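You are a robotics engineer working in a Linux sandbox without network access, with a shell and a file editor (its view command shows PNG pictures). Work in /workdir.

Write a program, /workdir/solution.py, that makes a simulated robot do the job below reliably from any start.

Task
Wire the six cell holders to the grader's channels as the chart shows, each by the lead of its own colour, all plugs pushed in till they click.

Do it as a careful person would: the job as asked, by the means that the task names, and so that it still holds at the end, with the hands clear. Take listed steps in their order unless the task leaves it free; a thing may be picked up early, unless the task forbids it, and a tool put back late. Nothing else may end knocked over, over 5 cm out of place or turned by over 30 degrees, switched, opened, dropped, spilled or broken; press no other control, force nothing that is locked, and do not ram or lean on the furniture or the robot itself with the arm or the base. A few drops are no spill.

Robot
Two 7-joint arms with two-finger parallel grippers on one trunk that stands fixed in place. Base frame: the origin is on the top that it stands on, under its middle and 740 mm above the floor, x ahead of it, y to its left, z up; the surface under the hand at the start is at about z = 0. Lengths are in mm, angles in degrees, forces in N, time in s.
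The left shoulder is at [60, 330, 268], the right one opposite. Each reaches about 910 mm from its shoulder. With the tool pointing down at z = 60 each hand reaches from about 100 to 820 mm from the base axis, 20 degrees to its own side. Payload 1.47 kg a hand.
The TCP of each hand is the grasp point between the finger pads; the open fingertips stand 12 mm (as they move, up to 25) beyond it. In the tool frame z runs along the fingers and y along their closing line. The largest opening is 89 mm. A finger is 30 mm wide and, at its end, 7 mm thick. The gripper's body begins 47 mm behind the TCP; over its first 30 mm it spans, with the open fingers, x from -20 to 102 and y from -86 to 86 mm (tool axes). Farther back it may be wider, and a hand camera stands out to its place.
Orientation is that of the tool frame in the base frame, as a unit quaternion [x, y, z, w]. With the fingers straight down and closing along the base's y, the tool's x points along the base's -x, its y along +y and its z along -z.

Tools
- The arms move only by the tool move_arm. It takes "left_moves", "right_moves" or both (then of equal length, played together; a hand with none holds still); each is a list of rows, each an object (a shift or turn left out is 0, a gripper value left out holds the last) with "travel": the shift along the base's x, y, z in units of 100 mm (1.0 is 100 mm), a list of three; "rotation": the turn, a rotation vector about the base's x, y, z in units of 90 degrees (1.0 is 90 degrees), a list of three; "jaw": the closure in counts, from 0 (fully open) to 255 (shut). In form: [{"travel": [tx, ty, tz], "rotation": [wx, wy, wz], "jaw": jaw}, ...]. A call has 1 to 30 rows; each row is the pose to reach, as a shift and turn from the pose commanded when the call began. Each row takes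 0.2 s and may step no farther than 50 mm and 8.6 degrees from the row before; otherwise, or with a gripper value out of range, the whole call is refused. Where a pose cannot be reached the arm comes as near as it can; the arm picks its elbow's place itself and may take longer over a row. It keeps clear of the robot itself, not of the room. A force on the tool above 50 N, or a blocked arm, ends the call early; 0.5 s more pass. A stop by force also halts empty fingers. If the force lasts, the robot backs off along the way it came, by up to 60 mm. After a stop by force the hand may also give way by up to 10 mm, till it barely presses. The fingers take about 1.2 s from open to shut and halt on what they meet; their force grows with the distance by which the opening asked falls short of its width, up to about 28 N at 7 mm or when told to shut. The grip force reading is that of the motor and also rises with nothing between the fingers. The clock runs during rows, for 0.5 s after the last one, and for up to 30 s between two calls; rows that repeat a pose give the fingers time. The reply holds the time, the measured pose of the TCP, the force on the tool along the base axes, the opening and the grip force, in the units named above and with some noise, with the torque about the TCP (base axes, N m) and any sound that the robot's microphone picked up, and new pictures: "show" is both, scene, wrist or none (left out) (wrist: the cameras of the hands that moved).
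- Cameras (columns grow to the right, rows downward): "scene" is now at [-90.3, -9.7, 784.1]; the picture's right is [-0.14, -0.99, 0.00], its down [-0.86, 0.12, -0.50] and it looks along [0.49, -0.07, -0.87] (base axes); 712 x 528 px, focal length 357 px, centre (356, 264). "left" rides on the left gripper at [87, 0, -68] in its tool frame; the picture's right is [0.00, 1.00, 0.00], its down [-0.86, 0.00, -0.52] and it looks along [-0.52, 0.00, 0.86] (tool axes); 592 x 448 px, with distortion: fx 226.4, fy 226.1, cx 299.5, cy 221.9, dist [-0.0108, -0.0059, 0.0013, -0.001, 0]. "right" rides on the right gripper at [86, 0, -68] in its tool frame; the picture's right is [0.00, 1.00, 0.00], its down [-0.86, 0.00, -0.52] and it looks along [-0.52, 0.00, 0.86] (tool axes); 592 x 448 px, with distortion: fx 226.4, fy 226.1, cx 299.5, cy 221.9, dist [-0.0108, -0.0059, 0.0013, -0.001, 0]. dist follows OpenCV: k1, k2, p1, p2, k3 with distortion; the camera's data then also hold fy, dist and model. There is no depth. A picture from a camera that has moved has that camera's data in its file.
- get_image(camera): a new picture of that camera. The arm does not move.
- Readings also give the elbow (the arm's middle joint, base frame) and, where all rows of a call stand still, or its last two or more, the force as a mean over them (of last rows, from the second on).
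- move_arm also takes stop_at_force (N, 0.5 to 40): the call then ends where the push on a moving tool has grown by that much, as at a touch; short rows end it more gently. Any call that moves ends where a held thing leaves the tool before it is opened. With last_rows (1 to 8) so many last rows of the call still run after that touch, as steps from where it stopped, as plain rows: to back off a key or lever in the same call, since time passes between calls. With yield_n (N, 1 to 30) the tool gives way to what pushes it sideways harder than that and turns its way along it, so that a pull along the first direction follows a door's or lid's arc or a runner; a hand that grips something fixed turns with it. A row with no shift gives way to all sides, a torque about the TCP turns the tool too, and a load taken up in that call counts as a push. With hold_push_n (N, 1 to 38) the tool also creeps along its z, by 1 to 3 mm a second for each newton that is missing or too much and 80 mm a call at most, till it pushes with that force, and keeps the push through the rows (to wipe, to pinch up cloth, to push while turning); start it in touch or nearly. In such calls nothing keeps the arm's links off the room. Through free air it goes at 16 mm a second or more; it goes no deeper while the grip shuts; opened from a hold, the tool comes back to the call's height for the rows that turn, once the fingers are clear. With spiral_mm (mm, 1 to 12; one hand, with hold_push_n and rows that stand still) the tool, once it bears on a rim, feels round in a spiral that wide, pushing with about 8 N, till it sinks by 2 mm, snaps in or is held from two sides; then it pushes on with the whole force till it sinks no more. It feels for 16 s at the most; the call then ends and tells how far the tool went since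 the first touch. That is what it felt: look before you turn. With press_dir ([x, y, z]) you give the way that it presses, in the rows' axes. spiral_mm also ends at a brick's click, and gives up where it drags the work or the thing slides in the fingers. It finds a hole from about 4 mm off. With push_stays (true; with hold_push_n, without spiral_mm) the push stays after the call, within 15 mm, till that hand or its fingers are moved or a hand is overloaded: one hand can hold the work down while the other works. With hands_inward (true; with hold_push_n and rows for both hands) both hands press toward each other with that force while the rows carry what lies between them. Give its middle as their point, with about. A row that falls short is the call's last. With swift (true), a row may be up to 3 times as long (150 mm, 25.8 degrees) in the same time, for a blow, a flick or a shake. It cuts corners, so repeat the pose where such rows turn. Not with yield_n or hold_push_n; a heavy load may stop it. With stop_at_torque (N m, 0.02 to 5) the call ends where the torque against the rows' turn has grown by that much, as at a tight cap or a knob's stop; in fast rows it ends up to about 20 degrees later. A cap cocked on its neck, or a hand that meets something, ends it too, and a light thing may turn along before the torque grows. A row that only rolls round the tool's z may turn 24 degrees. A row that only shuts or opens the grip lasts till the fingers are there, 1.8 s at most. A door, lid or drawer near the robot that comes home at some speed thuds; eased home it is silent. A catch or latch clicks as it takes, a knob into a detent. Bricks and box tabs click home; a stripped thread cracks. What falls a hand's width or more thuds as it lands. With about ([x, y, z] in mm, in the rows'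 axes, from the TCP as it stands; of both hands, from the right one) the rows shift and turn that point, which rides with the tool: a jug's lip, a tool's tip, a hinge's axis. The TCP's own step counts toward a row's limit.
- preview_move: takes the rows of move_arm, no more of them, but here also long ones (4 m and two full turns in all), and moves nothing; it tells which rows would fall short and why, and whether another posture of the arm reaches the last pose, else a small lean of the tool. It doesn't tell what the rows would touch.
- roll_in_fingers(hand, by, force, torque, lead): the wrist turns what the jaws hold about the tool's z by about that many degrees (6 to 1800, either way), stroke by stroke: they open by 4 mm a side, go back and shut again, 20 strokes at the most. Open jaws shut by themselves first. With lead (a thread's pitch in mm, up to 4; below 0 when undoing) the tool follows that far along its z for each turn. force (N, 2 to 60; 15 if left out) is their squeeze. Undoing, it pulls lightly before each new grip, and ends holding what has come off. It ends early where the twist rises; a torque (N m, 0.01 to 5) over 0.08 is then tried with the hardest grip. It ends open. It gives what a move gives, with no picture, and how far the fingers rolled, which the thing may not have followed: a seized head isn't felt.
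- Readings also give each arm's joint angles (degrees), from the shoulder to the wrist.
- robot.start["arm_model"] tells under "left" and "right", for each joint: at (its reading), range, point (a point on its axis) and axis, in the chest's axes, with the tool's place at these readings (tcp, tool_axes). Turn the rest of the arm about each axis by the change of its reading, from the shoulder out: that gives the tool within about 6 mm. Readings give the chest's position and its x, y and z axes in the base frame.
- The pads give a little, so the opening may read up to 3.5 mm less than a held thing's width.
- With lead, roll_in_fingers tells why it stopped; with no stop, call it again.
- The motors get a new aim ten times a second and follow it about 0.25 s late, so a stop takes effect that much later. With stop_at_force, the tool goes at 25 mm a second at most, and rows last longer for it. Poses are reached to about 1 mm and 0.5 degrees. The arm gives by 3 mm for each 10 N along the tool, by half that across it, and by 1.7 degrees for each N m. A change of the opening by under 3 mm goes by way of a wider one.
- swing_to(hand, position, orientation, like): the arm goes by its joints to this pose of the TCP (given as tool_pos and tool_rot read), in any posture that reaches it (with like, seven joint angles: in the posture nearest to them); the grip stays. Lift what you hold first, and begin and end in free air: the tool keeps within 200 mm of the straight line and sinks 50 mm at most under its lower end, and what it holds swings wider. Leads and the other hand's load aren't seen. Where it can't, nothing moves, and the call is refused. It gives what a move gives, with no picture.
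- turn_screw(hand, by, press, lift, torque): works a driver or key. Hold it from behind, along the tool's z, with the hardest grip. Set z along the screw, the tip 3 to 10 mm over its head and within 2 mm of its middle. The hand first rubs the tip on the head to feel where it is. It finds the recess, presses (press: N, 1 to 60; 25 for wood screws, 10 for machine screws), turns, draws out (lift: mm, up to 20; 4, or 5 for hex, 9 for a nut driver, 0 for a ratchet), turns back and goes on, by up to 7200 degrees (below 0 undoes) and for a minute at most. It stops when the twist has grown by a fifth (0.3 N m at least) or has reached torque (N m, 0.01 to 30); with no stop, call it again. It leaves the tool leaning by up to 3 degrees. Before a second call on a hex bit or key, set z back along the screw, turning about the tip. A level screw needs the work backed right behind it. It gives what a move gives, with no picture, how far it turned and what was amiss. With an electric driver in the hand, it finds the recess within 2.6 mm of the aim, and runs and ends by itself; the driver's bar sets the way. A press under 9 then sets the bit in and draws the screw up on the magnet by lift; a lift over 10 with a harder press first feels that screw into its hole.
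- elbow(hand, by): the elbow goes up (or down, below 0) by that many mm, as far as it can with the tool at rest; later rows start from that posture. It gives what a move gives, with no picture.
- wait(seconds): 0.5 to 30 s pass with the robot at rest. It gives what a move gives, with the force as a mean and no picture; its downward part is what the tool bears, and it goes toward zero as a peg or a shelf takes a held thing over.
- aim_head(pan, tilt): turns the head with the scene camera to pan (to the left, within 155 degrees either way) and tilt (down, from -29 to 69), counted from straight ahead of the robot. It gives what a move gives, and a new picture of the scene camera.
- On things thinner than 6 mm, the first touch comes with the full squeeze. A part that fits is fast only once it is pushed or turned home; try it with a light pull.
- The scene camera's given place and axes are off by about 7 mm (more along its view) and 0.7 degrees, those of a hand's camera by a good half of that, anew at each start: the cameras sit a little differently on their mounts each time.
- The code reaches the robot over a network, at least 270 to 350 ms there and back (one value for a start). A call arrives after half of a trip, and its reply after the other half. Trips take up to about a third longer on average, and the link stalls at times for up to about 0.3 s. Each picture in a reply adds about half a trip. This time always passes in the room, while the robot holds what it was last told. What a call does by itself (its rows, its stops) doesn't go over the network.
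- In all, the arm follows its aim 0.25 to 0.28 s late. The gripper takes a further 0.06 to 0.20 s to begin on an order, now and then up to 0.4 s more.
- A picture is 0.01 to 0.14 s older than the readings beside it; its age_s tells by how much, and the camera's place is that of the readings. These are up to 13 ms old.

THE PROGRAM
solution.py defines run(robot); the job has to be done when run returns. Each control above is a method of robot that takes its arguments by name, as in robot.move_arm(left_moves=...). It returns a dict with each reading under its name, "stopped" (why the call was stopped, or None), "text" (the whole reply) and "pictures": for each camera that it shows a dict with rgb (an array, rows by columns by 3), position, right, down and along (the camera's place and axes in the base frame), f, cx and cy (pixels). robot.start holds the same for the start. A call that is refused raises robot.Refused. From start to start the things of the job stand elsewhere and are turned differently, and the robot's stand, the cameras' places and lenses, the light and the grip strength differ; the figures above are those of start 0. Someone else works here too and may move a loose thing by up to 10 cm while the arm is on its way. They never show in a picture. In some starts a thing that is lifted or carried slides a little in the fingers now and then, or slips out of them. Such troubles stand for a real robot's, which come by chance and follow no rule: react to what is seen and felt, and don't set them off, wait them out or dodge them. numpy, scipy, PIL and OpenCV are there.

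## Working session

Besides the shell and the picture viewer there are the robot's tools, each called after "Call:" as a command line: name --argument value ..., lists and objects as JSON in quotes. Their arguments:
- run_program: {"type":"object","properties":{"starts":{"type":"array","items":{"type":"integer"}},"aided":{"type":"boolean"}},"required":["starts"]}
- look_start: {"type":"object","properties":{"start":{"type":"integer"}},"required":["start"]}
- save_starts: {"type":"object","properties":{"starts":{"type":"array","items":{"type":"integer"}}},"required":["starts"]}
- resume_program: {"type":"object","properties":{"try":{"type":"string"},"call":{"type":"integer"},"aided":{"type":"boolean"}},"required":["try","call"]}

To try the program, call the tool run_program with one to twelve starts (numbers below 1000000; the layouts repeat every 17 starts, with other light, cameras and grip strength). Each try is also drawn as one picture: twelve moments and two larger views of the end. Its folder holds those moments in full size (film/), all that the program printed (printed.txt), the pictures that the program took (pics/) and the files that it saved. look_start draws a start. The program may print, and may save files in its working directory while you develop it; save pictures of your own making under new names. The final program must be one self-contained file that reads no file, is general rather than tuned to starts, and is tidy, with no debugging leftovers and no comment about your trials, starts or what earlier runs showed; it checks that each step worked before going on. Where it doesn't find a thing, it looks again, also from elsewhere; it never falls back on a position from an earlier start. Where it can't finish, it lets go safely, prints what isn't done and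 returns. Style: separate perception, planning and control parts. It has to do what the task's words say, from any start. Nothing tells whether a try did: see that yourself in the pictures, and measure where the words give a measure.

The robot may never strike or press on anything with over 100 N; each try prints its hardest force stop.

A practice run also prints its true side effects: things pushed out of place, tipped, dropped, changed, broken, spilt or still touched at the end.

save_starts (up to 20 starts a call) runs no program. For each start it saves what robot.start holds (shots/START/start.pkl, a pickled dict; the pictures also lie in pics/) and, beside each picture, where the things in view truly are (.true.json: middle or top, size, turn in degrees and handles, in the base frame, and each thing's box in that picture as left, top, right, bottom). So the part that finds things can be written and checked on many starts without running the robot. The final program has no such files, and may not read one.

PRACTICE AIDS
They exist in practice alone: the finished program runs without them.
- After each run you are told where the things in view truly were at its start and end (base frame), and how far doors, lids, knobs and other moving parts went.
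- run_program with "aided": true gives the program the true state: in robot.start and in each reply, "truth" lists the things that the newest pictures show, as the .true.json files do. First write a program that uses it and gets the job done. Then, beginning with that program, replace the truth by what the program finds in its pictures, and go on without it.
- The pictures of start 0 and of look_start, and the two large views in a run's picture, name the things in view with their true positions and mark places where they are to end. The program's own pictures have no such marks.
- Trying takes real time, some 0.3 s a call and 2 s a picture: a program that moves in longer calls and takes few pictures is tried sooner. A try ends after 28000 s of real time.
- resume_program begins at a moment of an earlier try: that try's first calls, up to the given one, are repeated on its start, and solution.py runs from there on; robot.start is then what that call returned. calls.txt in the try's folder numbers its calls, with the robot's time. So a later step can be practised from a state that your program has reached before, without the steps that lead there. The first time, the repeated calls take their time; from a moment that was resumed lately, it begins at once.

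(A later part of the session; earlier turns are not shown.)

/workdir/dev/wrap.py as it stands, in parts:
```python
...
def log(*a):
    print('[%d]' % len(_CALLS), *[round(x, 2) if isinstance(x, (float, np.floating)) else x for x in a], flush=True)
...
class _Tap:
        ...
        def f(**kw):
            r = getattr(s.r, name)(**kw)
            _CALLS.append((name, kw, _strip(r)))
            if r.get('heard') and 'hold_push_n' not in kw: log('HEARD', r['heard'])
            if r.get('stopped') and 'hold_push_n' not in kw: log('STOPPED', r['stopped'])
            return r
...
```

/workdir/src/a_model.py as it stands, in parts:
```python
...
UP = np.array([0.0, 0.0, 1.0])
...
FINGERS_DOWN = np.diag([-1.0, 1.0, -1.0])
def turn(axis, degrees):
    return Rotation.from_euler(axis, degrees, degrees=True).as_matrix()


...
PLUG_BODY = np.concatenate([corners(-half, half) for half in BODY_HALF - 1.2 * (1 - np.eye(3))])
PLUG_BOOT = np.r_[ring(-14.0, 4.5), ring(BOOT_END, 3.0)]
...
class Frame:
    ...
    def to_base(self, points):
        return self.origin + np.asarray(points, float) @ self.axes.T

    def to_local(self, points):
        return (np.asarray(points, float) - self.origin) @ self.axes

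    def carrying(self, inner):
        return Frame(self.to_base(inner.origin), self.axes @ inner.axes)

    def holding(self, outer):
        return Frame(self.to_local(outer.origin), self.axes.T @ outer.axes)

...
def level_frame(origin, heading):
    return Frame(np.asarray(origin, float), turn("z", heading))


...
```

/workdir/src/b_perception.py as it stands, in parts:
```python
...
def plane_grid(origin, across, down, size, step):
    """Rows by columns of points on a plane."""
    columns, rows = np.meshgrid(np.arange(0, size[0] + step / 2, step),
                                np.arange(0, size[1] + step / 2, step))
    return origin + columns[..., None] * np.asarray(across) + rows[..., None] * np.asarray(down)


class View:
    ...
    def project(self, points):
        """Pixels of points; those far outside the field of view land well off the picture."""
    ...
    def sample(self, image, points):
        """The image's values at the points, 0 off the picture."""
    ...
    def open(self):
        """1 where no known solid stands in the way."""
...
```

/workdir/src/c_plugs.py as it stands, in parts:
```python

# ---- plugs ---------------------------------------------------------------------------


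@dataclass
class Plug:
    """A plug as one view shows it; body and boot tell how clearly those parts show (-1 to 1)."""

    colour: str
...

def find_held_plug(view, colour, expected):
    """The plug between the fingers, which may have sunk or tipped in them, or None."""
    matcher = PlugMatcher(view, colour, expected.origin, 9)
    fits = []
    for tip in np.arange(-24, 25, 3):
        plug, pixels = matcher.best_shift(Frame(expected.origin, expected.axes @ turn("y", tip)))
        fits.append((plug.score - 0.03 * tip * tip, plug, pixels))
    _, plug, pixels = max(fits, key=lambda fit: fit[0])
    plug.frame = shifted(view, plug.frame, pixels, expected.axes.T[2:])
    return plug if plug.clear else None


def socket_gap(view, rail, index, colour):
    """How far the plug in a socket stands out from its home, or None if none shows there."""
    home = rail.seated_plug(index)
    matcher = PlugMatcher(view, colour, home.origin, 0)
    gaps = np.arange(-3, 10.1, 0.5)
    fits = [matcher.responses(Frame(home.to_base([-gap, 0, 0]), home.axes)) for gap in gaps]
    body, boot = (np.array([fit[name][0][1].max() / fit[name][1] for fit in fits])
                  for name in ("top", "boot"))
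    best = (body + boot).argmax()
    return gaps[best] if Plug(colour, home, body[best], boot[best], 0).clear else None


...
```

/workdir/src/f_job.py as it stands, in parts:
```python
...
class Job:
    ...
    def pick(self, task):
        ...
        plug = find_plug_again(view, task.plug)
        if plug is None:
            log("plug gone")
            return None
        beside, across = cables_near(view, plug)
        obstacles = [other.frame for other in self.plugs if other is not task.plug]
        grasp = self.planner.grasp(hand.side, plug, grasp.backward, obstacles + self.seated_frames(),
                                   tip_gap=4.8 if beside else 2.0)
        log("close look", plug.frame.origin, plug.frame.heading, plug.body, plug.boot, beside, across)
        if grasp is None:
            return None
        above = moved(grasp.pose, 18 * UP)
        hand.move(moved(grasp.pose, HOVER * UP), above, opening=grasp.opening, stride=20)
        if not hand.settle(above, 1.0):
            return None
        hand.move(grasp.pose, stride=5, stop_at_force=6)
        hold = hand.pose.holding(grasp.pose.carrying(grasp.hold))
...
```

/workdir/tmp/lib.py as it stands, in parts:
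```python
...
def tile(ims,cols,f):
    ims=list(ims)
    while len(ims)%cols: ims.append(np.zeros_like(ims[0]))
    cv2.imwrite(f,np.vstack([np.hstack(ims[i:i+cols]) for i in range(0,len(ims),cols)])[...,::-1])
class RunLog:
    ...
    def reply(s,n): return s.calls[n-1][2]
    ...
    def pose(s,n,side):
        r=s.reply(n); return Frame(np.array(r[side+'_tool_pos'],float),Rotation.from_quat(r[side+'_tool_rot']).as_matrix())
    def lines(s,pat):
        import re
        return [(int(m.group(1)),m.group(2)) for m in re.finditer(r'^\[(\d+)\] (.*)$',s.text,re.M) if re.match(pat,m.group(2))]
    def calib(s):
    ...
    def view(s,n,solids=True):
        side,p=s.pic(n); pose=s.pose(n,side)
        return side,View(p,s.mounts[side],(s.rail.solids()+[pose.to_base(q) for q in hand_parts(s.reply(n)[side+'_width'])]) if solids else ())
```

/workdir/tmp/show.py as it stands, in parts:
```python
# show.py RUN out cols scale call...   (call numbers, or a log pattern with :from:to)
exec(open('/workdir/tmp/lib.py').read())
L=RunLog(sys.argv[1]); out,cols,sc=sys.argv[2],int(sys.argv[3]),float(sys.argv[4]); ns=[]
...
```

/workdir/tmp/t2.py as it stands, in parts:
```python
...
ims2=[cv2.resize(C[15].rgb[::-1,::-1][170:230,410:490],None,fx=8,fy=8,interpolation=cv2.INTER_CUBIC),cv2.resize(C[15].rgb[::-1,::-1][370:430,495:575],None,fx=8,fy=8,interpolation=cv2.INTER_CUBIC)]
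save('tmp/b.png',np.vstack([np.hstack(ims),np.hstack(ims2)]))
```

View /workdir/tmp/a.png

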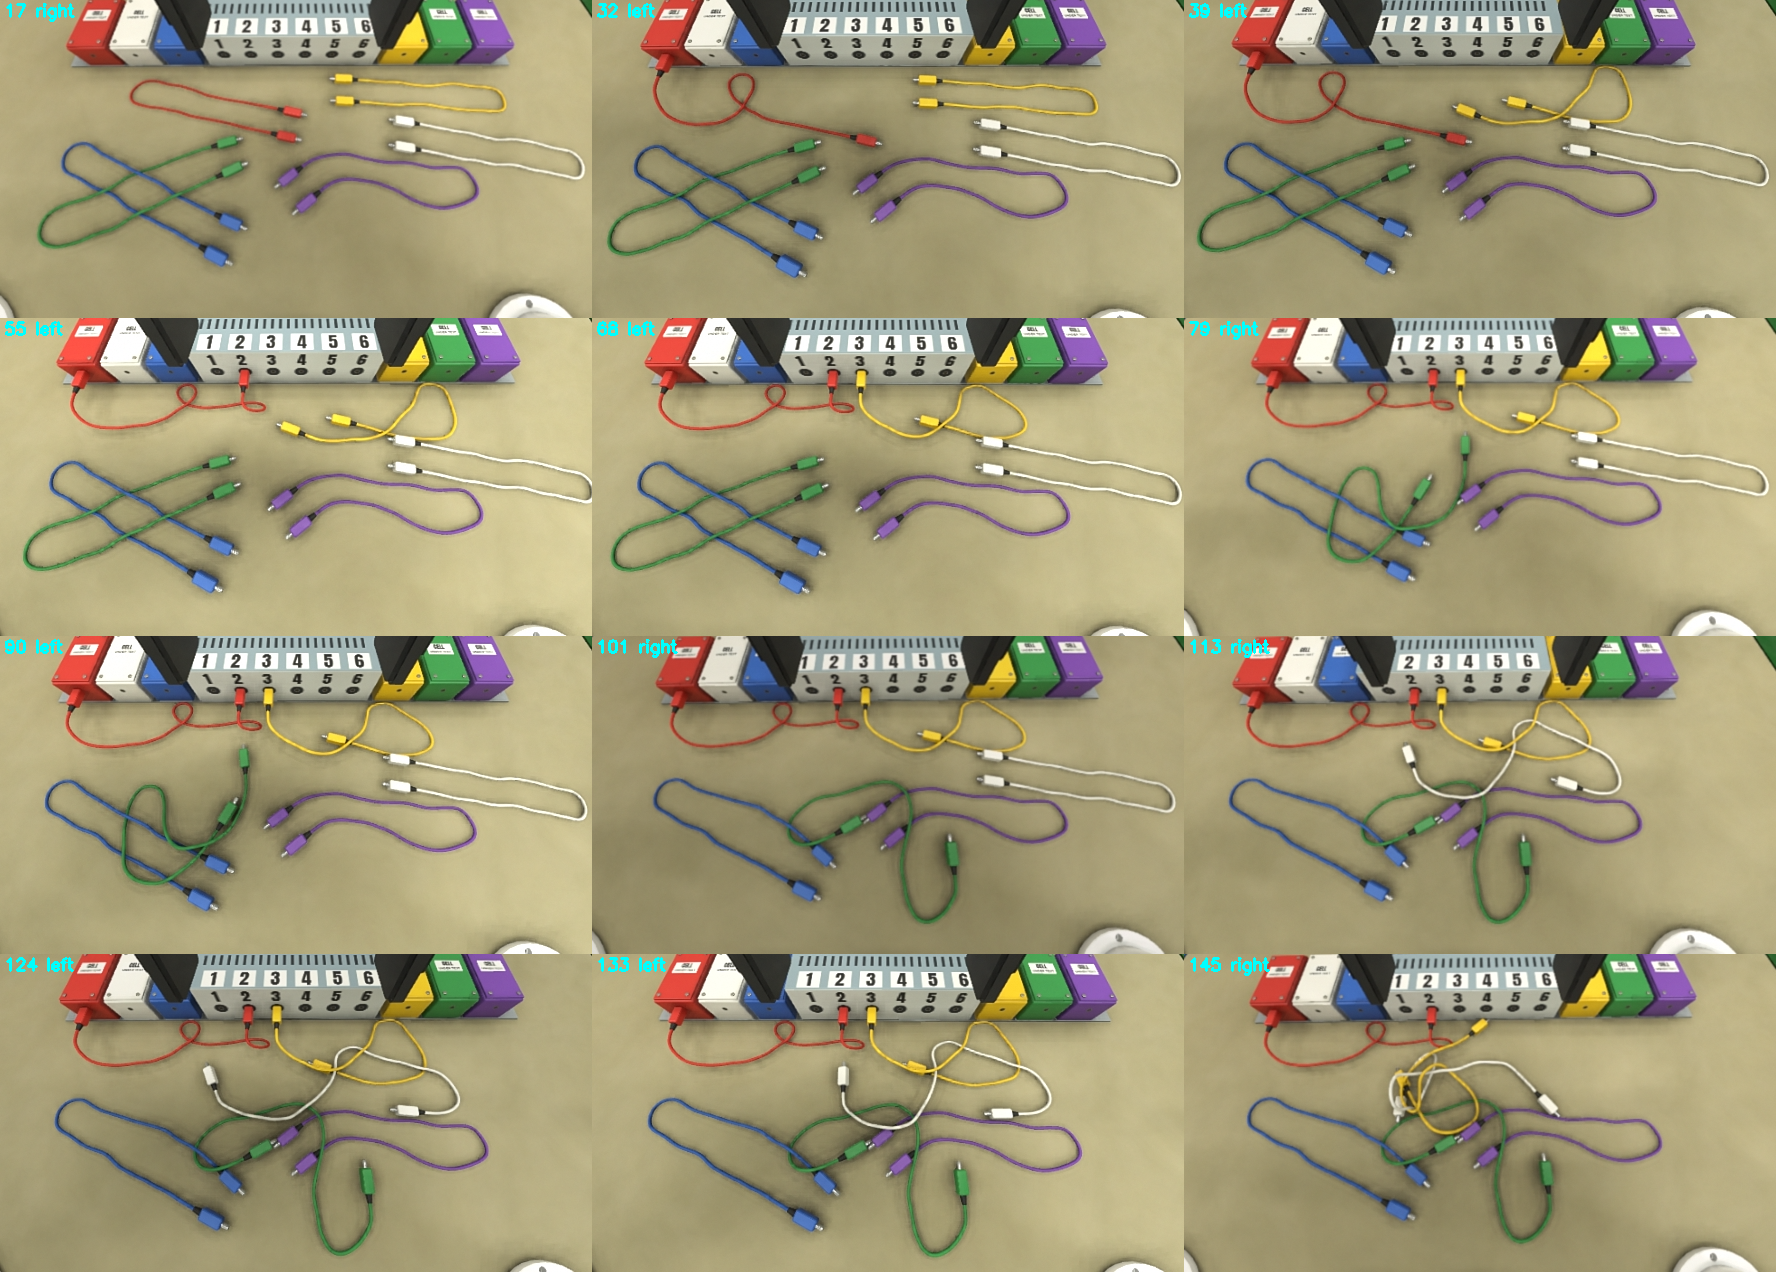

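```bash
cd /workdir; python - <<'E'
s=open('src/c_plugs.py').read()
old=s[s.index("def find_held_plug"):s.index("def socket_gap")]
new='''def find_held_plug(view, expected):
    """The frame of the plug between the fingers, which may have sunk or tipped there, or None.

    The fingers shade the plug, so it is found by its edges and not by its colour.
    """
    from_behind = expected.to_local(view.frame.origin)[0] < 0
    edges = np.array(HELD_EDGES_FROM_BEHIND if from_behind else HELD_EDGES_FROM_AHEAD)
    probes = (edges[:, None, None] * np.array([[1, 1, 1], [1, -1, 1]])[:, None]
              + np.array([[0.8, 0, 0], [-0.8, 0, 0]]))
    rises, tips = np.arange(-10, 8.1, 0.25), np.arange(-40, 40.1, 1.0)
    tipped = np.array([probes @ turn("y", tip).T for tip in tips])
    points = expected.to_base(tipped[:, None] + np.outer(rises, UP)[:, None, None, None])
    shades = view.sample(np.log(view.rgb.astype(np.float32) + 8), points)
    contrast = np.linalg.norm(shades[..., 0, :] - shades[..., 1, :], axis=-1).mean(-1)
    score = np.sqrt(contrast).sum(-1) - 0.02 * np.abs(rises) - 0.005 * np.abs(tips)[:, None]
    tip, rise = np.unravel_index(score.argmax(), score.shape)
    frame = expected.carrying(Frame(rises[rise] * UP, turn("y", tips[tip])))
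    return frame, contrast[tip, rise]


'''
s=s.replace(old,new)
s=s.replace('''# ---- plugs ---------------------------------------------------------------------------

''','''# ---- plugs ---------------------------------------------------------------------------

# Points on the edges that cross a held plug's picture, in the plug's frame.
HELD_EDGES_FROM_BEHIND = ((13.5, 4.2, 6.0), (-24.0, 0.7, 1.9), (-14.0, 1.0, 4.4), (-13.5, 5.2, -6.0))
HELD_EDGES_FROM_AHEAD = ((-13.5, 4.8, 6.0), (-24.0, 0.7, 2.9), (13.5, 4.5, -6.0))

''')
open('src/c_plugs.py','w').write(s)
E
cat > tmp/t13.py <<'E'
exec(open('/workdir/tmp/lib.py').read())
np.set_printoptions(precision=2)
L=RunLog(sys.argv[1]); L.calib()
tasks=L.lines('task'); grips=L.lines('gripped'); ims=[]
for n,t in L.lines('held'):
    task=[x for m,x in tasks if m<n][-1]; g=[x for m,x in grips if m<n][-1]
    back=' True ' in task
    h=np.array(g[g.rindex('[')+1:-1].split(),float)*[1,0,1]
    hold=Frame(h,FINGERS_DOWN@turn('z',180*back))
    side,v=L.view(n,False); pose=L.pose(n,side)
    T=[x for x in L.reply(n).get('truth',[]) if 'plug' in x['name'] and np.linalg.norm(pose.to_local(x['centre']))<40]
    exp=pose.carrying(hold)
    t0=time.time(); f,c=find_held_plug(v,exp); rel=exp.holding(f)
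    print(n,task.split()[1],side,back,'rise %.1f tip %.0f'%(rel.origin[2],Rotation.from_matrix(rel.axes).as_rotvec(degrees=True)[1]),c,'| true',T and (exp.to_local(T[0]['centre']).round(1),T[0]['tilt']),round(time.time()-t0,2))
    cc=v.project(pose.to_base([0,0,20]))
    im=cv2.getRectSubPix(v.rgb,(50,100),(float(cc[0]),float(cc[1])))
    im=cv2.resize(im,None,fx=3,fy=3,interpolation=cv2.INTER_CUBIC)
    for part in (PLUG_BODY,PLUG_BOOT):
        px=(v.project(f.to_base(part))-cc+[25,50])*3-.5
        cv2.polylines(im,[cv2.convexHull((px*16).astype(np.int32))],True,(0,255,255),1,cv2.LINE_AA,4)
    im=im[::-1,::-1].copy()
    cv2.putText(im,str(n),(3,15),0,0.5,(0,255,255),1); ims.append(im)
tile(ims,12,'tmp/a.png')
E
python tmp/t13.py 009
```

```text
25 red left False rise 3.7 tip -7 [0.04 0.98 1.29 3.21] | true (array([-0. ,  0.3, -0.8]), 90) 0.02
48 red left False rise 3.2 tip -5 [0.04 1.14 1.5  2.22] | true (array([ 0.3, -0.6, -0.2]), 90) 0.02
62 yellow left False rise 4.3 tip -5 [0.04 2.21 1.49 2.11] | true (array([ 1.1,  0. , -0.8]), 89) 0.02
75 green right False rise 3.5 tip -2 [0.89 1.13 1.35 1.05] | true (array([ 0.8,  0.4, -0.2]), 91) 0.02
86 green left False rise 2.0 tip -4 [0.63 1.38 2.23 1.26] | true (array([-0.3,  0.3, -0.1]), 90) 0.02
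97 green right False rise 3.0 tip -2 [0.23 0.92 0.79 1.5 ] | true (array([-0.2,  0.4,  0.2]), 89) 0.02
108 white right True rise 0.5 tip -4 [0.15 1.6  0.16] | true (array([-1. , -0.1,  0.1]), 90) 0.01
120 white left False rise 1.8 tip 0 [0.43 2.46 2.19 0.46] | true (array([-0.4, -0.5,  0.3]), 88) 0.02
129 white left False rise 0.7 tip -2 [1.2  2.67 2.32 0.34] | true (array([-1.2, -0.2,  0.2]), 90) 0.02
140 yellow right True rise -3.5 tip 38 [1.38 0.51 0.89] | true (array([ 1.1,  0.2, -0.5]), 90) 0.01
153 white left False rise -0.5 tip 0 [0.65 2.28 2.54 1.02] | true (array([-0.7, -0.1, -1.2]), 90) 0.02
162 white left False rise 2.3 tip -2 [1.07 2.19 2.05 0.81] | true (array([-1.4,  0.2, -0.1]), 87) 0.02
171 white left False rise 0.7 tip 2 [0.53 2.59 2.38 0.12] | true (array([-1.1, -0.2,  1. ]), 89) 0.02
186 purple right False rise 5.5 tip -7 [1.11 1.16 0.76 1.62] | true [] 0.02
197 purple right True rise 1.2 tip 36 [1.73 1.9  0.3 ] | true [] 0.01
212 purple right False rise 4.0 tip 0 [1.06 0.58 0.91 2.25] | true [] 0.02
225 purple right False rise 3.7 tip -4 [0.72 1.16 0.83 1.28] | true [] 0.02
238 blue left False rise 3.0 tip -5 [0.03 1.28 1.72 1.53] | true (array([ 0.1,  0.1, -0.6]), 90) 0.02
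253 blue left False rise 2.8 tip -4 [0.65 1.1  1.73 1.69] | true (array([ 1. , -0. , -1.3]), 89) 0.02
264 purple right True rise -6.5 tip 17 [2.17 1.15 0.65] | true [] 0.01
275 purple right False rise 2.8 tip 3 [0.84 0.8  0.81 2.2 ] | true [] 0.02
285 purple right False rise 3.2 tip -4 [0.65 0.65 1.21 1.77] | true [] 0.02
299 purple right False rise 2.5 tip 6 [0.55 1.   0.67 2.07] | true [] 0.02
312 white left False rise 3.2 tip -15 [0.67 2.86 2.64 0.07] | true (array([-0.9,  0.4,  3.5]), 107) 0.02
322 purple right False rise 3.0 tip 7 [0.31 1.04 0.64 1.8 ] | true [] 0.02
332 purple right False rise 1.0 tip 9 [0.46 0.97 0.7  1.92] | true [] 0.02
342 white left False rise 2.3 tip -5 [0.72 2.16 2.58 0.57] | true (array([-0.7, -0.3, -0.1]), 90) 0.02
353 white left False rise 0.5 tip 2 [0.73 2.39 2.41 0.64] | true (array([-1.7,  0.2,  0.1]), 87) 0.02
365 white left False rise 2.0 tip 5 [0.35 2.69 2.03 0.03] | true (array([-0.2,  0.2,  1.9]), 86) 0.02
376 yellow right True rise -0.5 tip -1 [0.51 1.33 0.31] | true (array([-0.4,  0.3,  0.2]), 89) 0.01
387 yellow right False rise 3.3 tip -7 [0.36 1.69 1.76 0.41] | true (array([0.6, 0.3, 0.5]), 97) 0.02
409 purple right False rise 4.5 tip -1 [0.91 0.96 0.64 1.89] | true [] 0.02
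419 purple right False rise 1.3 tip 15 [0.47 0.88 0.59 1.08] | true [] 0.02
428 purple right False rise 1.5 tip -15 [1.45 1.35 1.05 1.  ] | true [] 0.02
438 purple right False rise 2.8 tip -15 [0.68 1.2  1.12 1.57] | true [] 0.02
450 white left False rise 0.7 tip -1 [0.19 2.52 2.15 0.7 ] | true (array([-1.7,  0.2,  0.3]), 90) 0.02
461 white left True rise -0.7 tip 3 [0.9  2.37 0.03] | true (array([-1. ,  0.5,  0.1]), 90) 0.01
471 white left False rise 1.0 tip 1 [1.38 2.62 2.78 0.3 ] | true (array([-0.7,  0.3,  0.5]), 89) 0.02
481 white left False rise -0.3 tip 3 [0.37 2.53 2.6  0.85] | true (array([-3.6,  0.3,  0.9]), 85) 0.02
491 white left False rise -1.0 tip 2 [0.35 2.96 2.78 1.02] | true (array([-1. , -0.2, -0.5]), 90) 0.02
520 white left False rise 0.0 tip -1 [0.51 2.76 2.57 0.6 ] | true (array([-0.6, -0.2, -0.5]), 90) 0.02
530 white left False rise -2.5 tip 8 [0.14 2.62 2.56 0.69] | true (array([0.1, 0. , 0.3]), 90) 0.02
540 white left False rise -3.2 tip 9 [0.11 2.59 2.54 0.93] | true (array([-0.8,  0.2, -1.2]), 90) 0.02
550 white left False rise -2.0 tip 6 [0.15 2.86 3.01 1.14] | true (array([-0.3,  0.1, -0.8]), 90) 0.02
561 white left True rise -1.0 tip 6 [1.02 1.76 0.06] | true (array([1.6, 0. , 0.8]), 86) 0.01
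573 white left True rise -1.3 tip 2 [0.98 1.88 0.03] | true (array([-0.3, -0.4,  0.2]), 91) 0.01
584 white left False rise -0.8 tip 4 [0.23 2.65 3.12 0.02] | true (array([-0.9,  0.4, -0. ]), 90) 0.02
595 white left False rise 2.8 tip 1 [0.11 2.4  2.   0.62] | true (array([-1. , -0.4,  0.9]), 87) 0.02
604 white left False rise 0.5 tip 1 [0.59 2.33 2.   0.73] | true (array([-3.6,  0.6,  0.9]), 84) 0.02
614 white left False rise 2.3 tip -1 [0.82 2.97 0.98 0.84] | true (array([-1.7, -0.4,  0.4]), 86) 0.02
624 white left False rise 1.0 tip 0 [1.14 2.   2.07 0.65] | true (array([-3.4,  0.3,  0.4]), 84) 0.02
```

View /workdir/tmp/a.png

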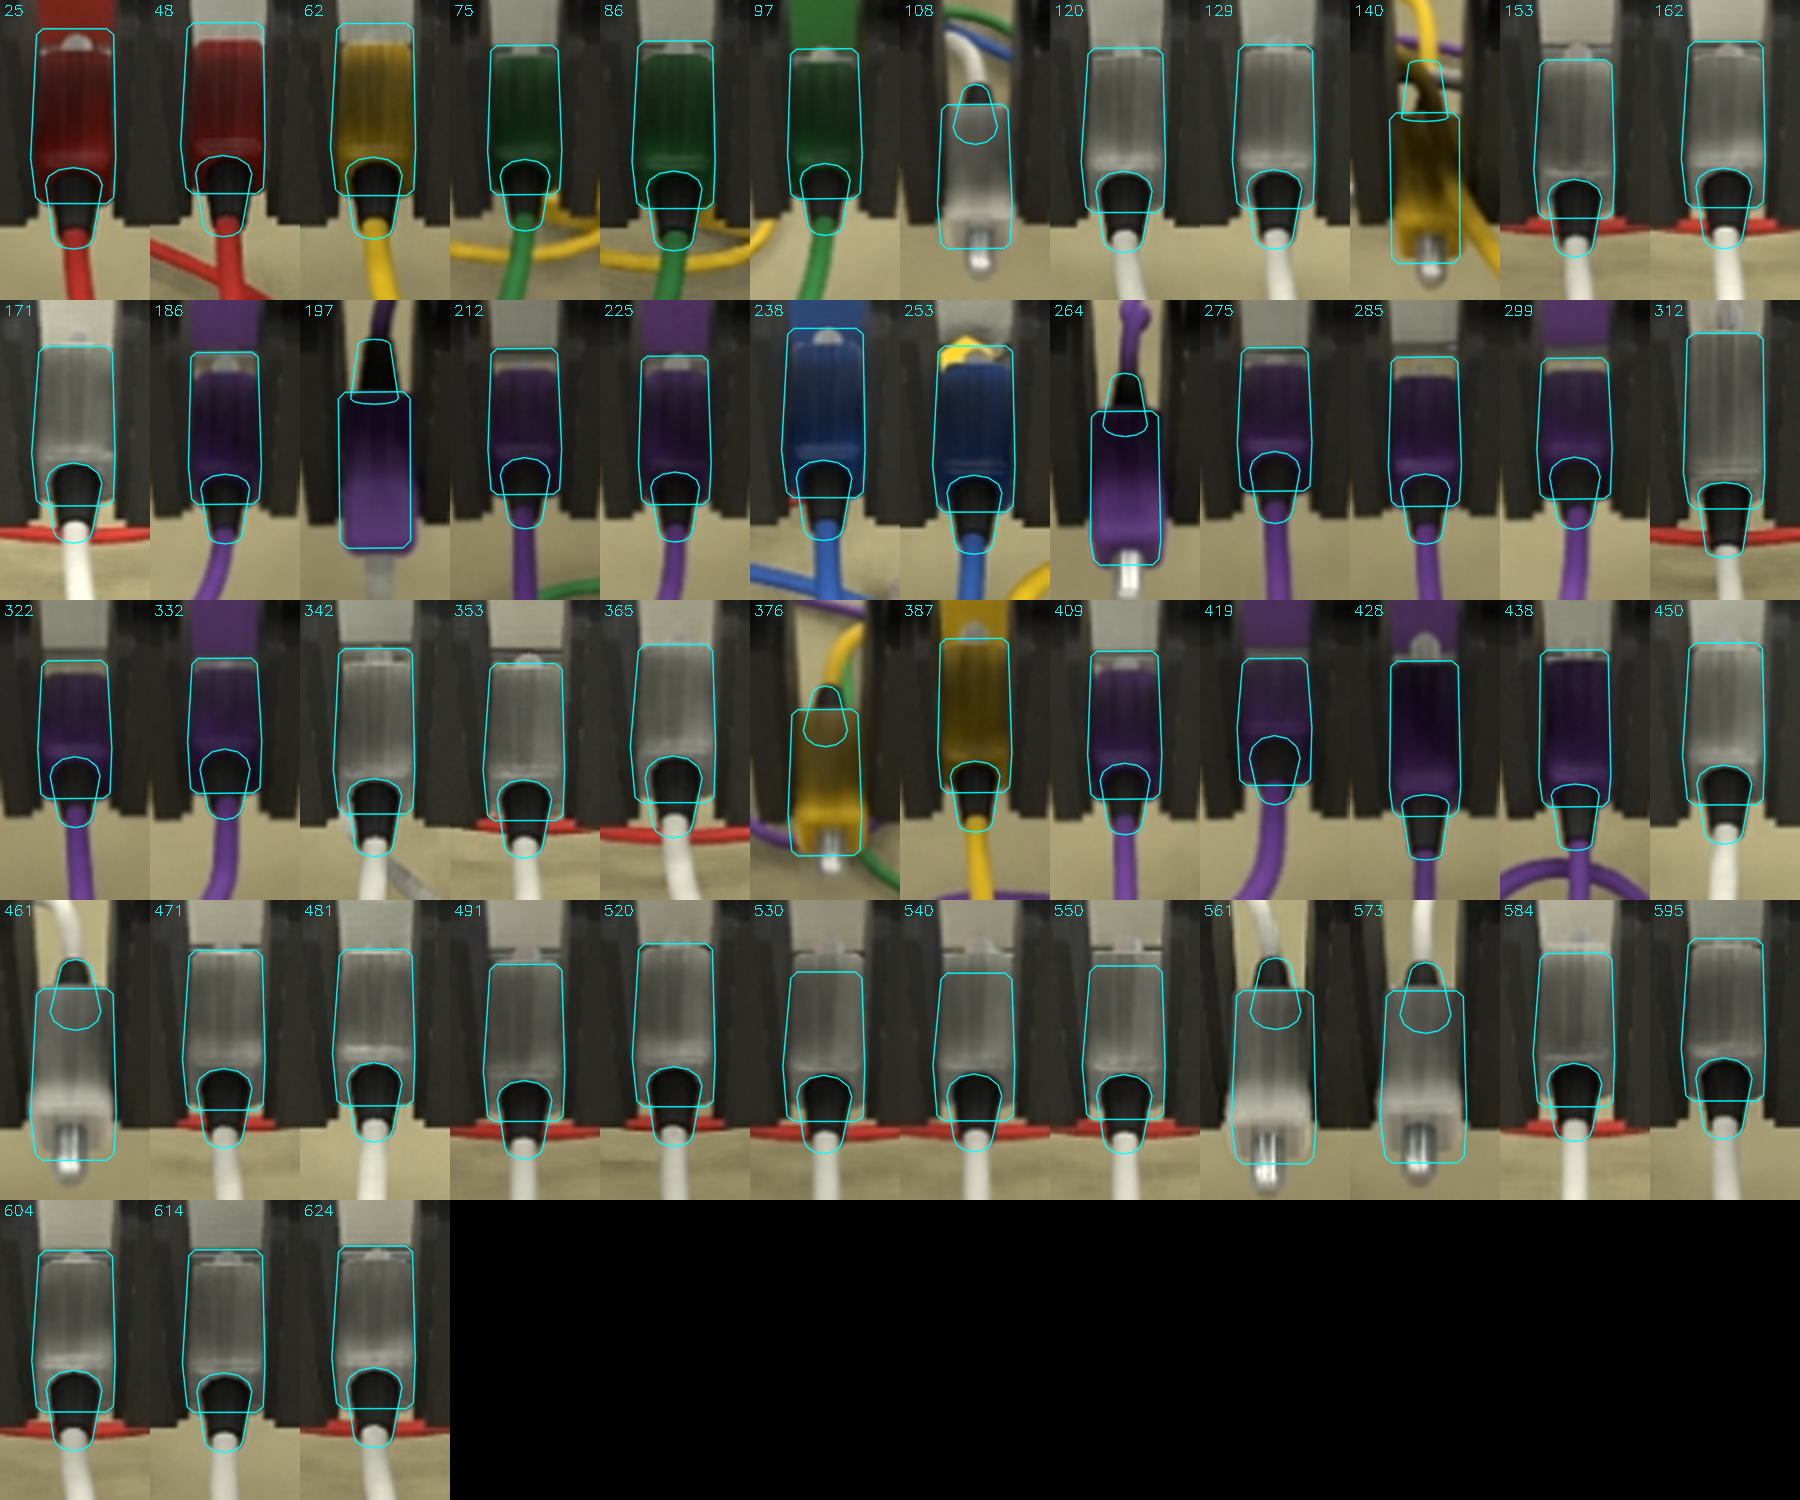

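```bash
cd /workdir; cat > tmp/t14.py <<'E'
exec(open('/workdir/tmp/lib.py').read())
L=RunLog('009'); L.calib()
tasks=L.lines('task'); grips=L.lines('gripped'); rows={False:[],True:[]}
xs=np.arange(-40,40,0.1)
for n,t in L.lines('held'):
    task=[x for m,x in tasks if m<n][-1]; g=[x for m,x in grips if m<n][-1]
    back=' True ' in task
    side,v=L.view(n,False); pose=L.pose(n,side)
    T=[x for x in L.reply(n).get('truth',[]) if 'plug' in x['name'] and np.linalg.norm(pose.to_local(x['centre']))<40]
    if not T: continue
    h=pose.to_local(T[0]['centre'])*[1,0,1]
    f=pose.carrying(Frame(h,FINGERS_DOWN@turn('z',180*back)@turn('y',90-T[0]['tilt'])))
    lanes=[np.mean([v.sample(v.rgb.astype(np.float32),f.to_base(np.c_[xs,np.full(len(xs),y*s),0*xs])) for s in(1,-1)],0) for y in (0.5,4.6)]
    rows[back].append(np.hstack([np.repeat(l[None],18,0) for l in lanes]))
im=np.vstack(rows[False]+rows[True]).clip(0,255).astype(np.uint8)
im=np.vstack([np.full((20,im.shape[1],3),255,np.uint8),im])
for o in (0,800):
  for x in range(-40,40,5):
    cv2.line(im,(o+(x+40)*10,12),(o+(x+40)*10,26),(255,0,0)); cv2.putText(im,str(x),(o+(x+40)*10-8,11),0,0.35,(0,0,0))
cv2.imwrite('tmp/a.png',im[...,::-1])
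E
python tmp/t14.py
```

```text
(no output)
```

View /workdir/tmp/a.png

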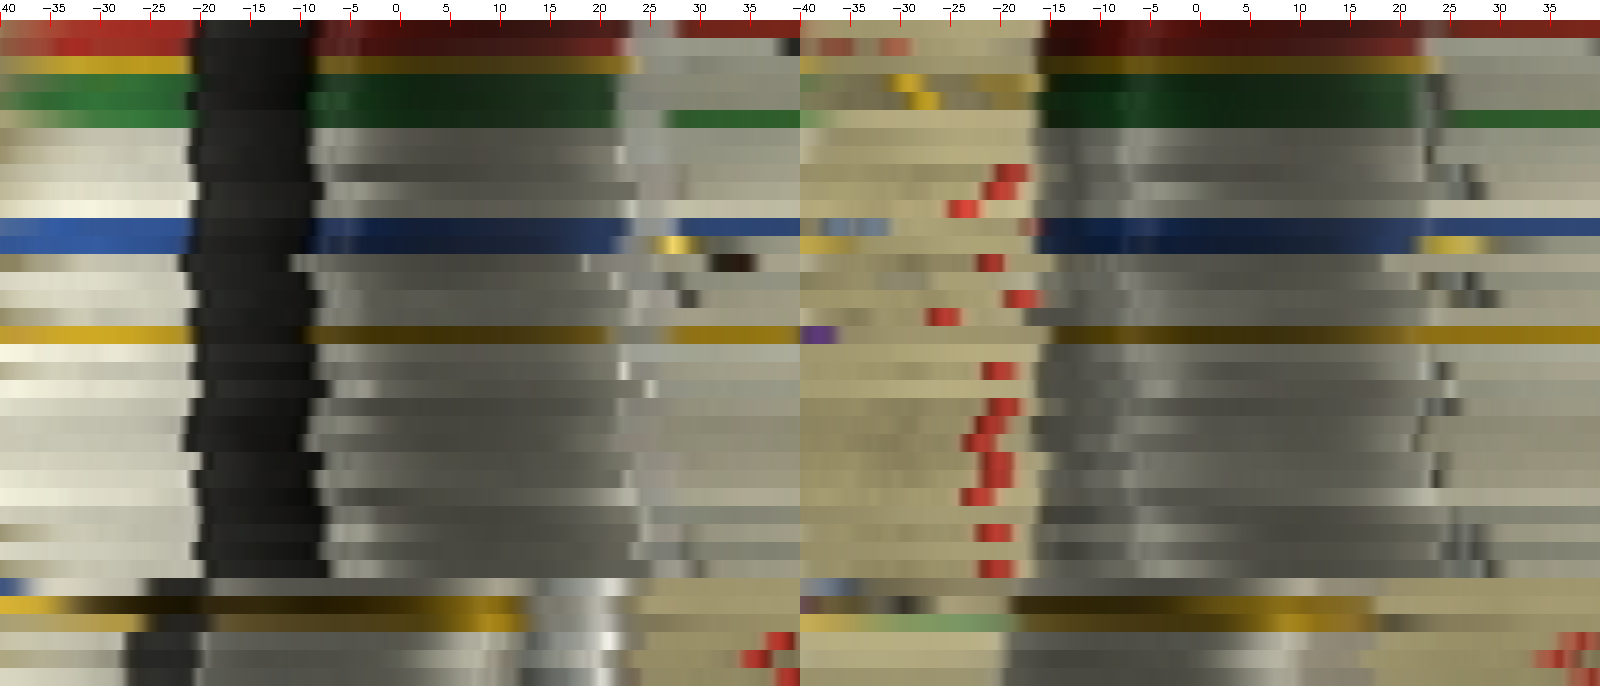

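```bash
cd /workdir; python - <<'E'
s=open('src/c_plugs.py').read()
old=s[s.index("def find_held_plug"):s.index("def socket_gap")]
new='''def find_held_plug(view, expected):
    """The frame of the plug between the fingers, which may have sunk or tipped there.

    The fingers shade the plug, so it is found by its edges and not by its colour.
    """
    from_behind = expected.to_local(view.frame.origin)[0] < 0
    edges = np.array(HELD_EDGES_FROM_BEHIND if from_behind else HELD_EDGES_FROM_AHEAD)
    probes = np.array([[[[x + step * bright, y * flank, z] for step in (0.9, -0.9)]
                        for flank in (1, -1)] for x, y, z, bright in edges])
    rises, tips = np.arange(-10, 8.1, 0.25), np.arange(-45, 45.1, 1.0)
    tipped = np.array([probes @ turn("y", tip).T for tip in tips])
    points = expected.to_base(tipped[:, None] + np.outer(rises, UP)[:, None, None, None])
    shades = view.sample(view.rgb.astype(np.float32), points)
    contrast = (shades[..., 0, :] - shades[..., 1, :]).mean(-2).max(-1).clip(0)
    score = np.sqrt(contrast + 6).sum(-1) - 0.2 * np.abs(rises) - 0.06 * np.abs(tips)[:, None]
    tip, rise = np.unravel_index(score.argmax(), score.shape)
    frame = expected.carrying(Frame(rises[rise] * UP, turn("y", tips[tip])))
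    return frame, contrast[tip, rise]


'''
s=s.replace(old,new)
old=s[s.index("# Points on the edges"):s.index("\n\n@dataclass\nclass Plug:")]
new='''# Edges that cross a held plug's picture: a point of each in the plug's frame, and the way along
# the plug in which the picture gets brighter there.
HELD_EDGES_FROM_BEHIND = ((14.7, 4.2, 6.0, 1), (14.7, 0.7, 6.0, 1), (-12.8, 1.0, 4.4, 1),
                          (-22.5, 0.7, 1.9, -1), (-11.7, 4.8, -6.0, -1))
HELD_EDGES_FROM_AHEAD = ((-13.0, 4.8, 6.0, -1), (-12.8, 0.7, 6.0, 1), (-23.0, 0.7, 2.9, -1),
                         (13.3, 4.5, -6.0, 1))
'''
s=s.replace(old,new)
open('src/c_plugs.py','w').write(s)
E
sed -i 's/np.set_printoptions(precision=2)//; s/,c,/,c.round(),/' tmp/t13.py; python tmp/t13.py 009 | cut -c1-130
cat > tmp/t15.py <<'E'
exec(open('/workdir/tmp/lib.py').read())
import re
L=RunLog(sys.argv[1]); L.calib()
tasks=L.lines('task'); ims=[]
for n,t in L.lines('close look'):
    task=[x for m,x in tasks if m<n][-1]
    o=np.array(t[t.index('[')+1:t.index(']')].split(),float); rest=t[t.index(']')+1:].split()
    if rest[3]=='False': continue
    side,v=L.view(n); p=Plug(task.split()[1],level_frame(o,float(rest[0])),1,1,1)
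    g=p.frame.to_base(plane_grid([55,40,0],[0,-1,0],[-1,0,0],(80,120),0.4))
    im=v.sample(v.rgb,g).copy()
    cv2.rectangle(im,(84,102),(116,172),(0,255,255),1)
    for x0 in (47,135): cv2.rectangle(im,(x0,112),(x0+18,187),(255,255,255),1)
    res=[x for m,x in L.lines('gripped|blocked') if n<m<n+7]
    cv2.putText(im,'%d %s %s'%(n,rest[4],res and res[0][:12]),(3,15),0,0.4,(0,255,255),1); ims.append(im)
tile(ims,8,'tmp/b.png')
E
python tmp/t15.py 009
```

```text
25 red left False rise -0.5 tip 1 [30. 93. 63. 94. 94.] | true (array([-0. ,  0.3, -0.8]), 90) 0.03
48 red left False rise -0.5 tip 1 [92. 98. 56. 84. 69.] | true (array([ 0.3, -0.6, -0.2]), 90) 0.03
62 yellow left False rise 0.3 tip 2 [ 58.  77.  86. 129.  55.] | true (array([ 1.1,  0. , -0.8]), 89) 0.03
75 green right False rise 2.0 tip -3 [ 54.   7.  43.  57. 134.] | true (array([ 0.8,  0.4, -0.2]), 91) 0.03
86 green left False rise -1.0 tip 0 [41. 84. 51. 58. 73.] | true (array([-0.3,  0.3, -0.1]), 90) 0.03
97 green right False rise -0.3 tip 2 [46. 77. 40. 57. 78.] | true (array([-0.2,  0.4,  0.2]), 89) 0.03
108 white right True rise 0.0 tip 1 [ 11.  64. 115.  11.] | true (array([-1. , -0.1,  0.1]), 90) 0.02
120 white left False rise 0.5 tip -1 [ 39.   5. 132. 152.  77.] | true (array([-0.4, -0.5,  0.3]), 88) 0.03
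129 white left False rise -0.5 tip -4 [ 72.   7. 111. 162.  75.] | true (array([-1.2, -0.2,  0.2]), 90) 0.03
140 yellow right True rise -2.5 tip 30 [56. 23. 59. 66.] | true (array([ 1.1,  0.2, -0.5]), 90) 0.02
153 white left False rise 1.0 tip -8 [ 62.  11. 100. 162.  26.] | true (array([-0.7, -0.1, -1.2]), 90) 0.03
162 white left False rise 1.0 tip -4 [ 81.  29. 119. 154.  61.] | true (array([-1.4,  0.2, -0.1]), 87) 0.03
171 white left False rise -0.2 tip 1 [ 52.  64. 101. 182.  99.] | true (array([-1.1, -0.2,  1. ]), 89) 0.03
186 purple right False rise 0.8 tip 1 [33. 68. 33. 60. 57.] | true [] 0.03
197 purple right True rise 2.8 tip 36 [57. 26. 54.  0.] | true [] 0.03
212 purple right False rise -0.3 tip 8 [47. 47. 28. 38. 91.] | true [] 0.03
225 purple right False rise 0.0 tip 1 [29. 68. 28. 61. 58.] | true [] 0.03
238 blue left False rise -0.5 tip 0 [ 2. 98. 56. 93. 70.] | true (array([ 0.1,  0.1, -0.6]), 90) 0.03
253 blue left False rise -1.0 tip 3 [99. 78. 56. 74. 73.] | true (array([ 1. , -0. , -1.3]), 89) 0.03
264 purple right True rise -4.8 tip 15 [97. 22. 38.  3.] | true [] 0.03
275 purple right False rise -1.0 tip 9 [ 31.  52.  44.  45. 100.] | true [] 0.03
285 purple right False rise -1.0 tip 4 [63. 61. 50. 62. 93.] | true [] 0.03
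299 purple right False rise -0.5 tip 9 [ 60.  57.  36.  56. 101.] | true [] 0.03
312 white left False rise 1.5 tip -15 [ 51.  68.  93. 140.  49.] | true (array([-0.9,  0.4,  3.5]), 107) 0.03
322 purple right False rise 0.0 tip 10 [47. 52. 36. 55. 96.] | true [] 0.03
332 purple right False rise -1.5 tip 11 [ 35.  53.  34.  49. 117.] | true [] 0.03
342 white left False rise 2.0 tip -9 [ 79.  51. 113. 167.  14.] | true (array([-0.7, -0.3, -0.1]), 90) 0.03
353 white left False rise 1.5 tip -6 [ 74.  71. 114. 147.  38.] | true (array([-1.7,  0.2,  0.1]), 87) 0.04
365 white left False rise 0.7 tip 4 [ 42.  45.  92. 157.  50.] | true (array([-0.2,  0.2,  1.9]), 86) 0.03
376 yellow right True rise 0.0 tip 1 [28. 53. 95.  7.] | true (array([-0.4,  0.3,  0.2]), 89) 0.02
387 yellow right False rise 1.0 tip -5 [ 22.  57.  64. 130.  47.] | true (array([0.6, 0.3, 0.5]), 97) 0.03
409 purple right False rise 3.2 tip -3 [64. 63. 44. 59. 68.] | true [] 0.03
419 purple right False rise 0.2 tip 14 [27. 31. 28. 46. 94.] | true [] 0.03
428 purple right False rise -0.2 tip -17 [ 65.  76.  38.  66. 105.] | true [] 0.03
438 purple right False rise -0.5 tip -11 [54. 78. 41. 64. 85.] | true [] 0.03
450 white left False rise -1.5 tip 1 [ 20.  49. 110. 159.  84.] | true (array([-1.7,  0.2,  0.3]), 90) 0.03
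461 white left True rise 0.7 tip 1 [ 43.  70. 145.  17.] | true (array([-1. ,  0.5,  0.1]), 90) 0.02
471 white left False rise -1.0 tip 2 [ 44.  94.  78. 151.  61.] | true (array([-0.7,  0.3,  0.5]), 89) 0.03
481 white left False rise -2.0 tip 4 [ 46.  69. 112. 159.  96.] | true (array([-3.6,  0.3,  0.9]), 85) 0.03
491 white left False rise 0.3 tip -6 [ 66.   9.  93. 159.  49.] | true (array([-1. , -0.2, -0.5]), 90) 0.03
520 white left False rise -1.3 tip -2 [ 24.  10. 103. 147.  81.] | true (array([-0.6, -0.2, -0.5]), 90) 0.03
530 white left False rise 0.0 tip -2 [ 44.   4. 108. 157.  63.] | true (array([0.1, 0. , 0.3]), 90) 0.03
540 white left False rise 0.0 tip -2 [ 33.   3.  97. 161.  70.] | true (array([-0.8,  0.2, -1.2]), 90) 0.03
550 white left False rise 0.0 tip -3 [ 82.   7. 125. 173.  68.] | true (array([-0.3,  0.1, -0.8]), 90) 0.03
561 white left True rise 0.0 tip 6 [ 53.  68. 106.   9.] | true (array([1.6, 0. , 0.8]), 86) 0.03
573 white left True rise 0.3 tip 0 [ 54.  49. 115.  12.] | true (array([-0.3, -0.4,  0.2]), 91) 0.02
584 white left False rise -1.0 tip 1 [ 19.  29.  96. 168.  46.] | true (array([-0.9,  0.4, -0. ]), 90) 0.03
595 white left False rise 0.2 tip 4 [ 15.  44.  92. 150.  61.] | true (array([-1. , -0.4,  0.9]), 87) 0.03
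604 white left False rise -2.5 tip 5 [ 20.  64. 123. 153.  72.] | true (array([-3.6,  0.6,  0.9]), 84) 0.03
614 white left False rise -1.5 tip 4 [ 17.  50.  86. 158.  58.] | true (array([-1.7, -0.4,  0.4]), 86) 0.03
624 white left False rise 0.0 tip -1 [ 77.  32. 120. 154.  17.] | true (array([-3.4,  0.3,  0.4]), 84) 0.03
```

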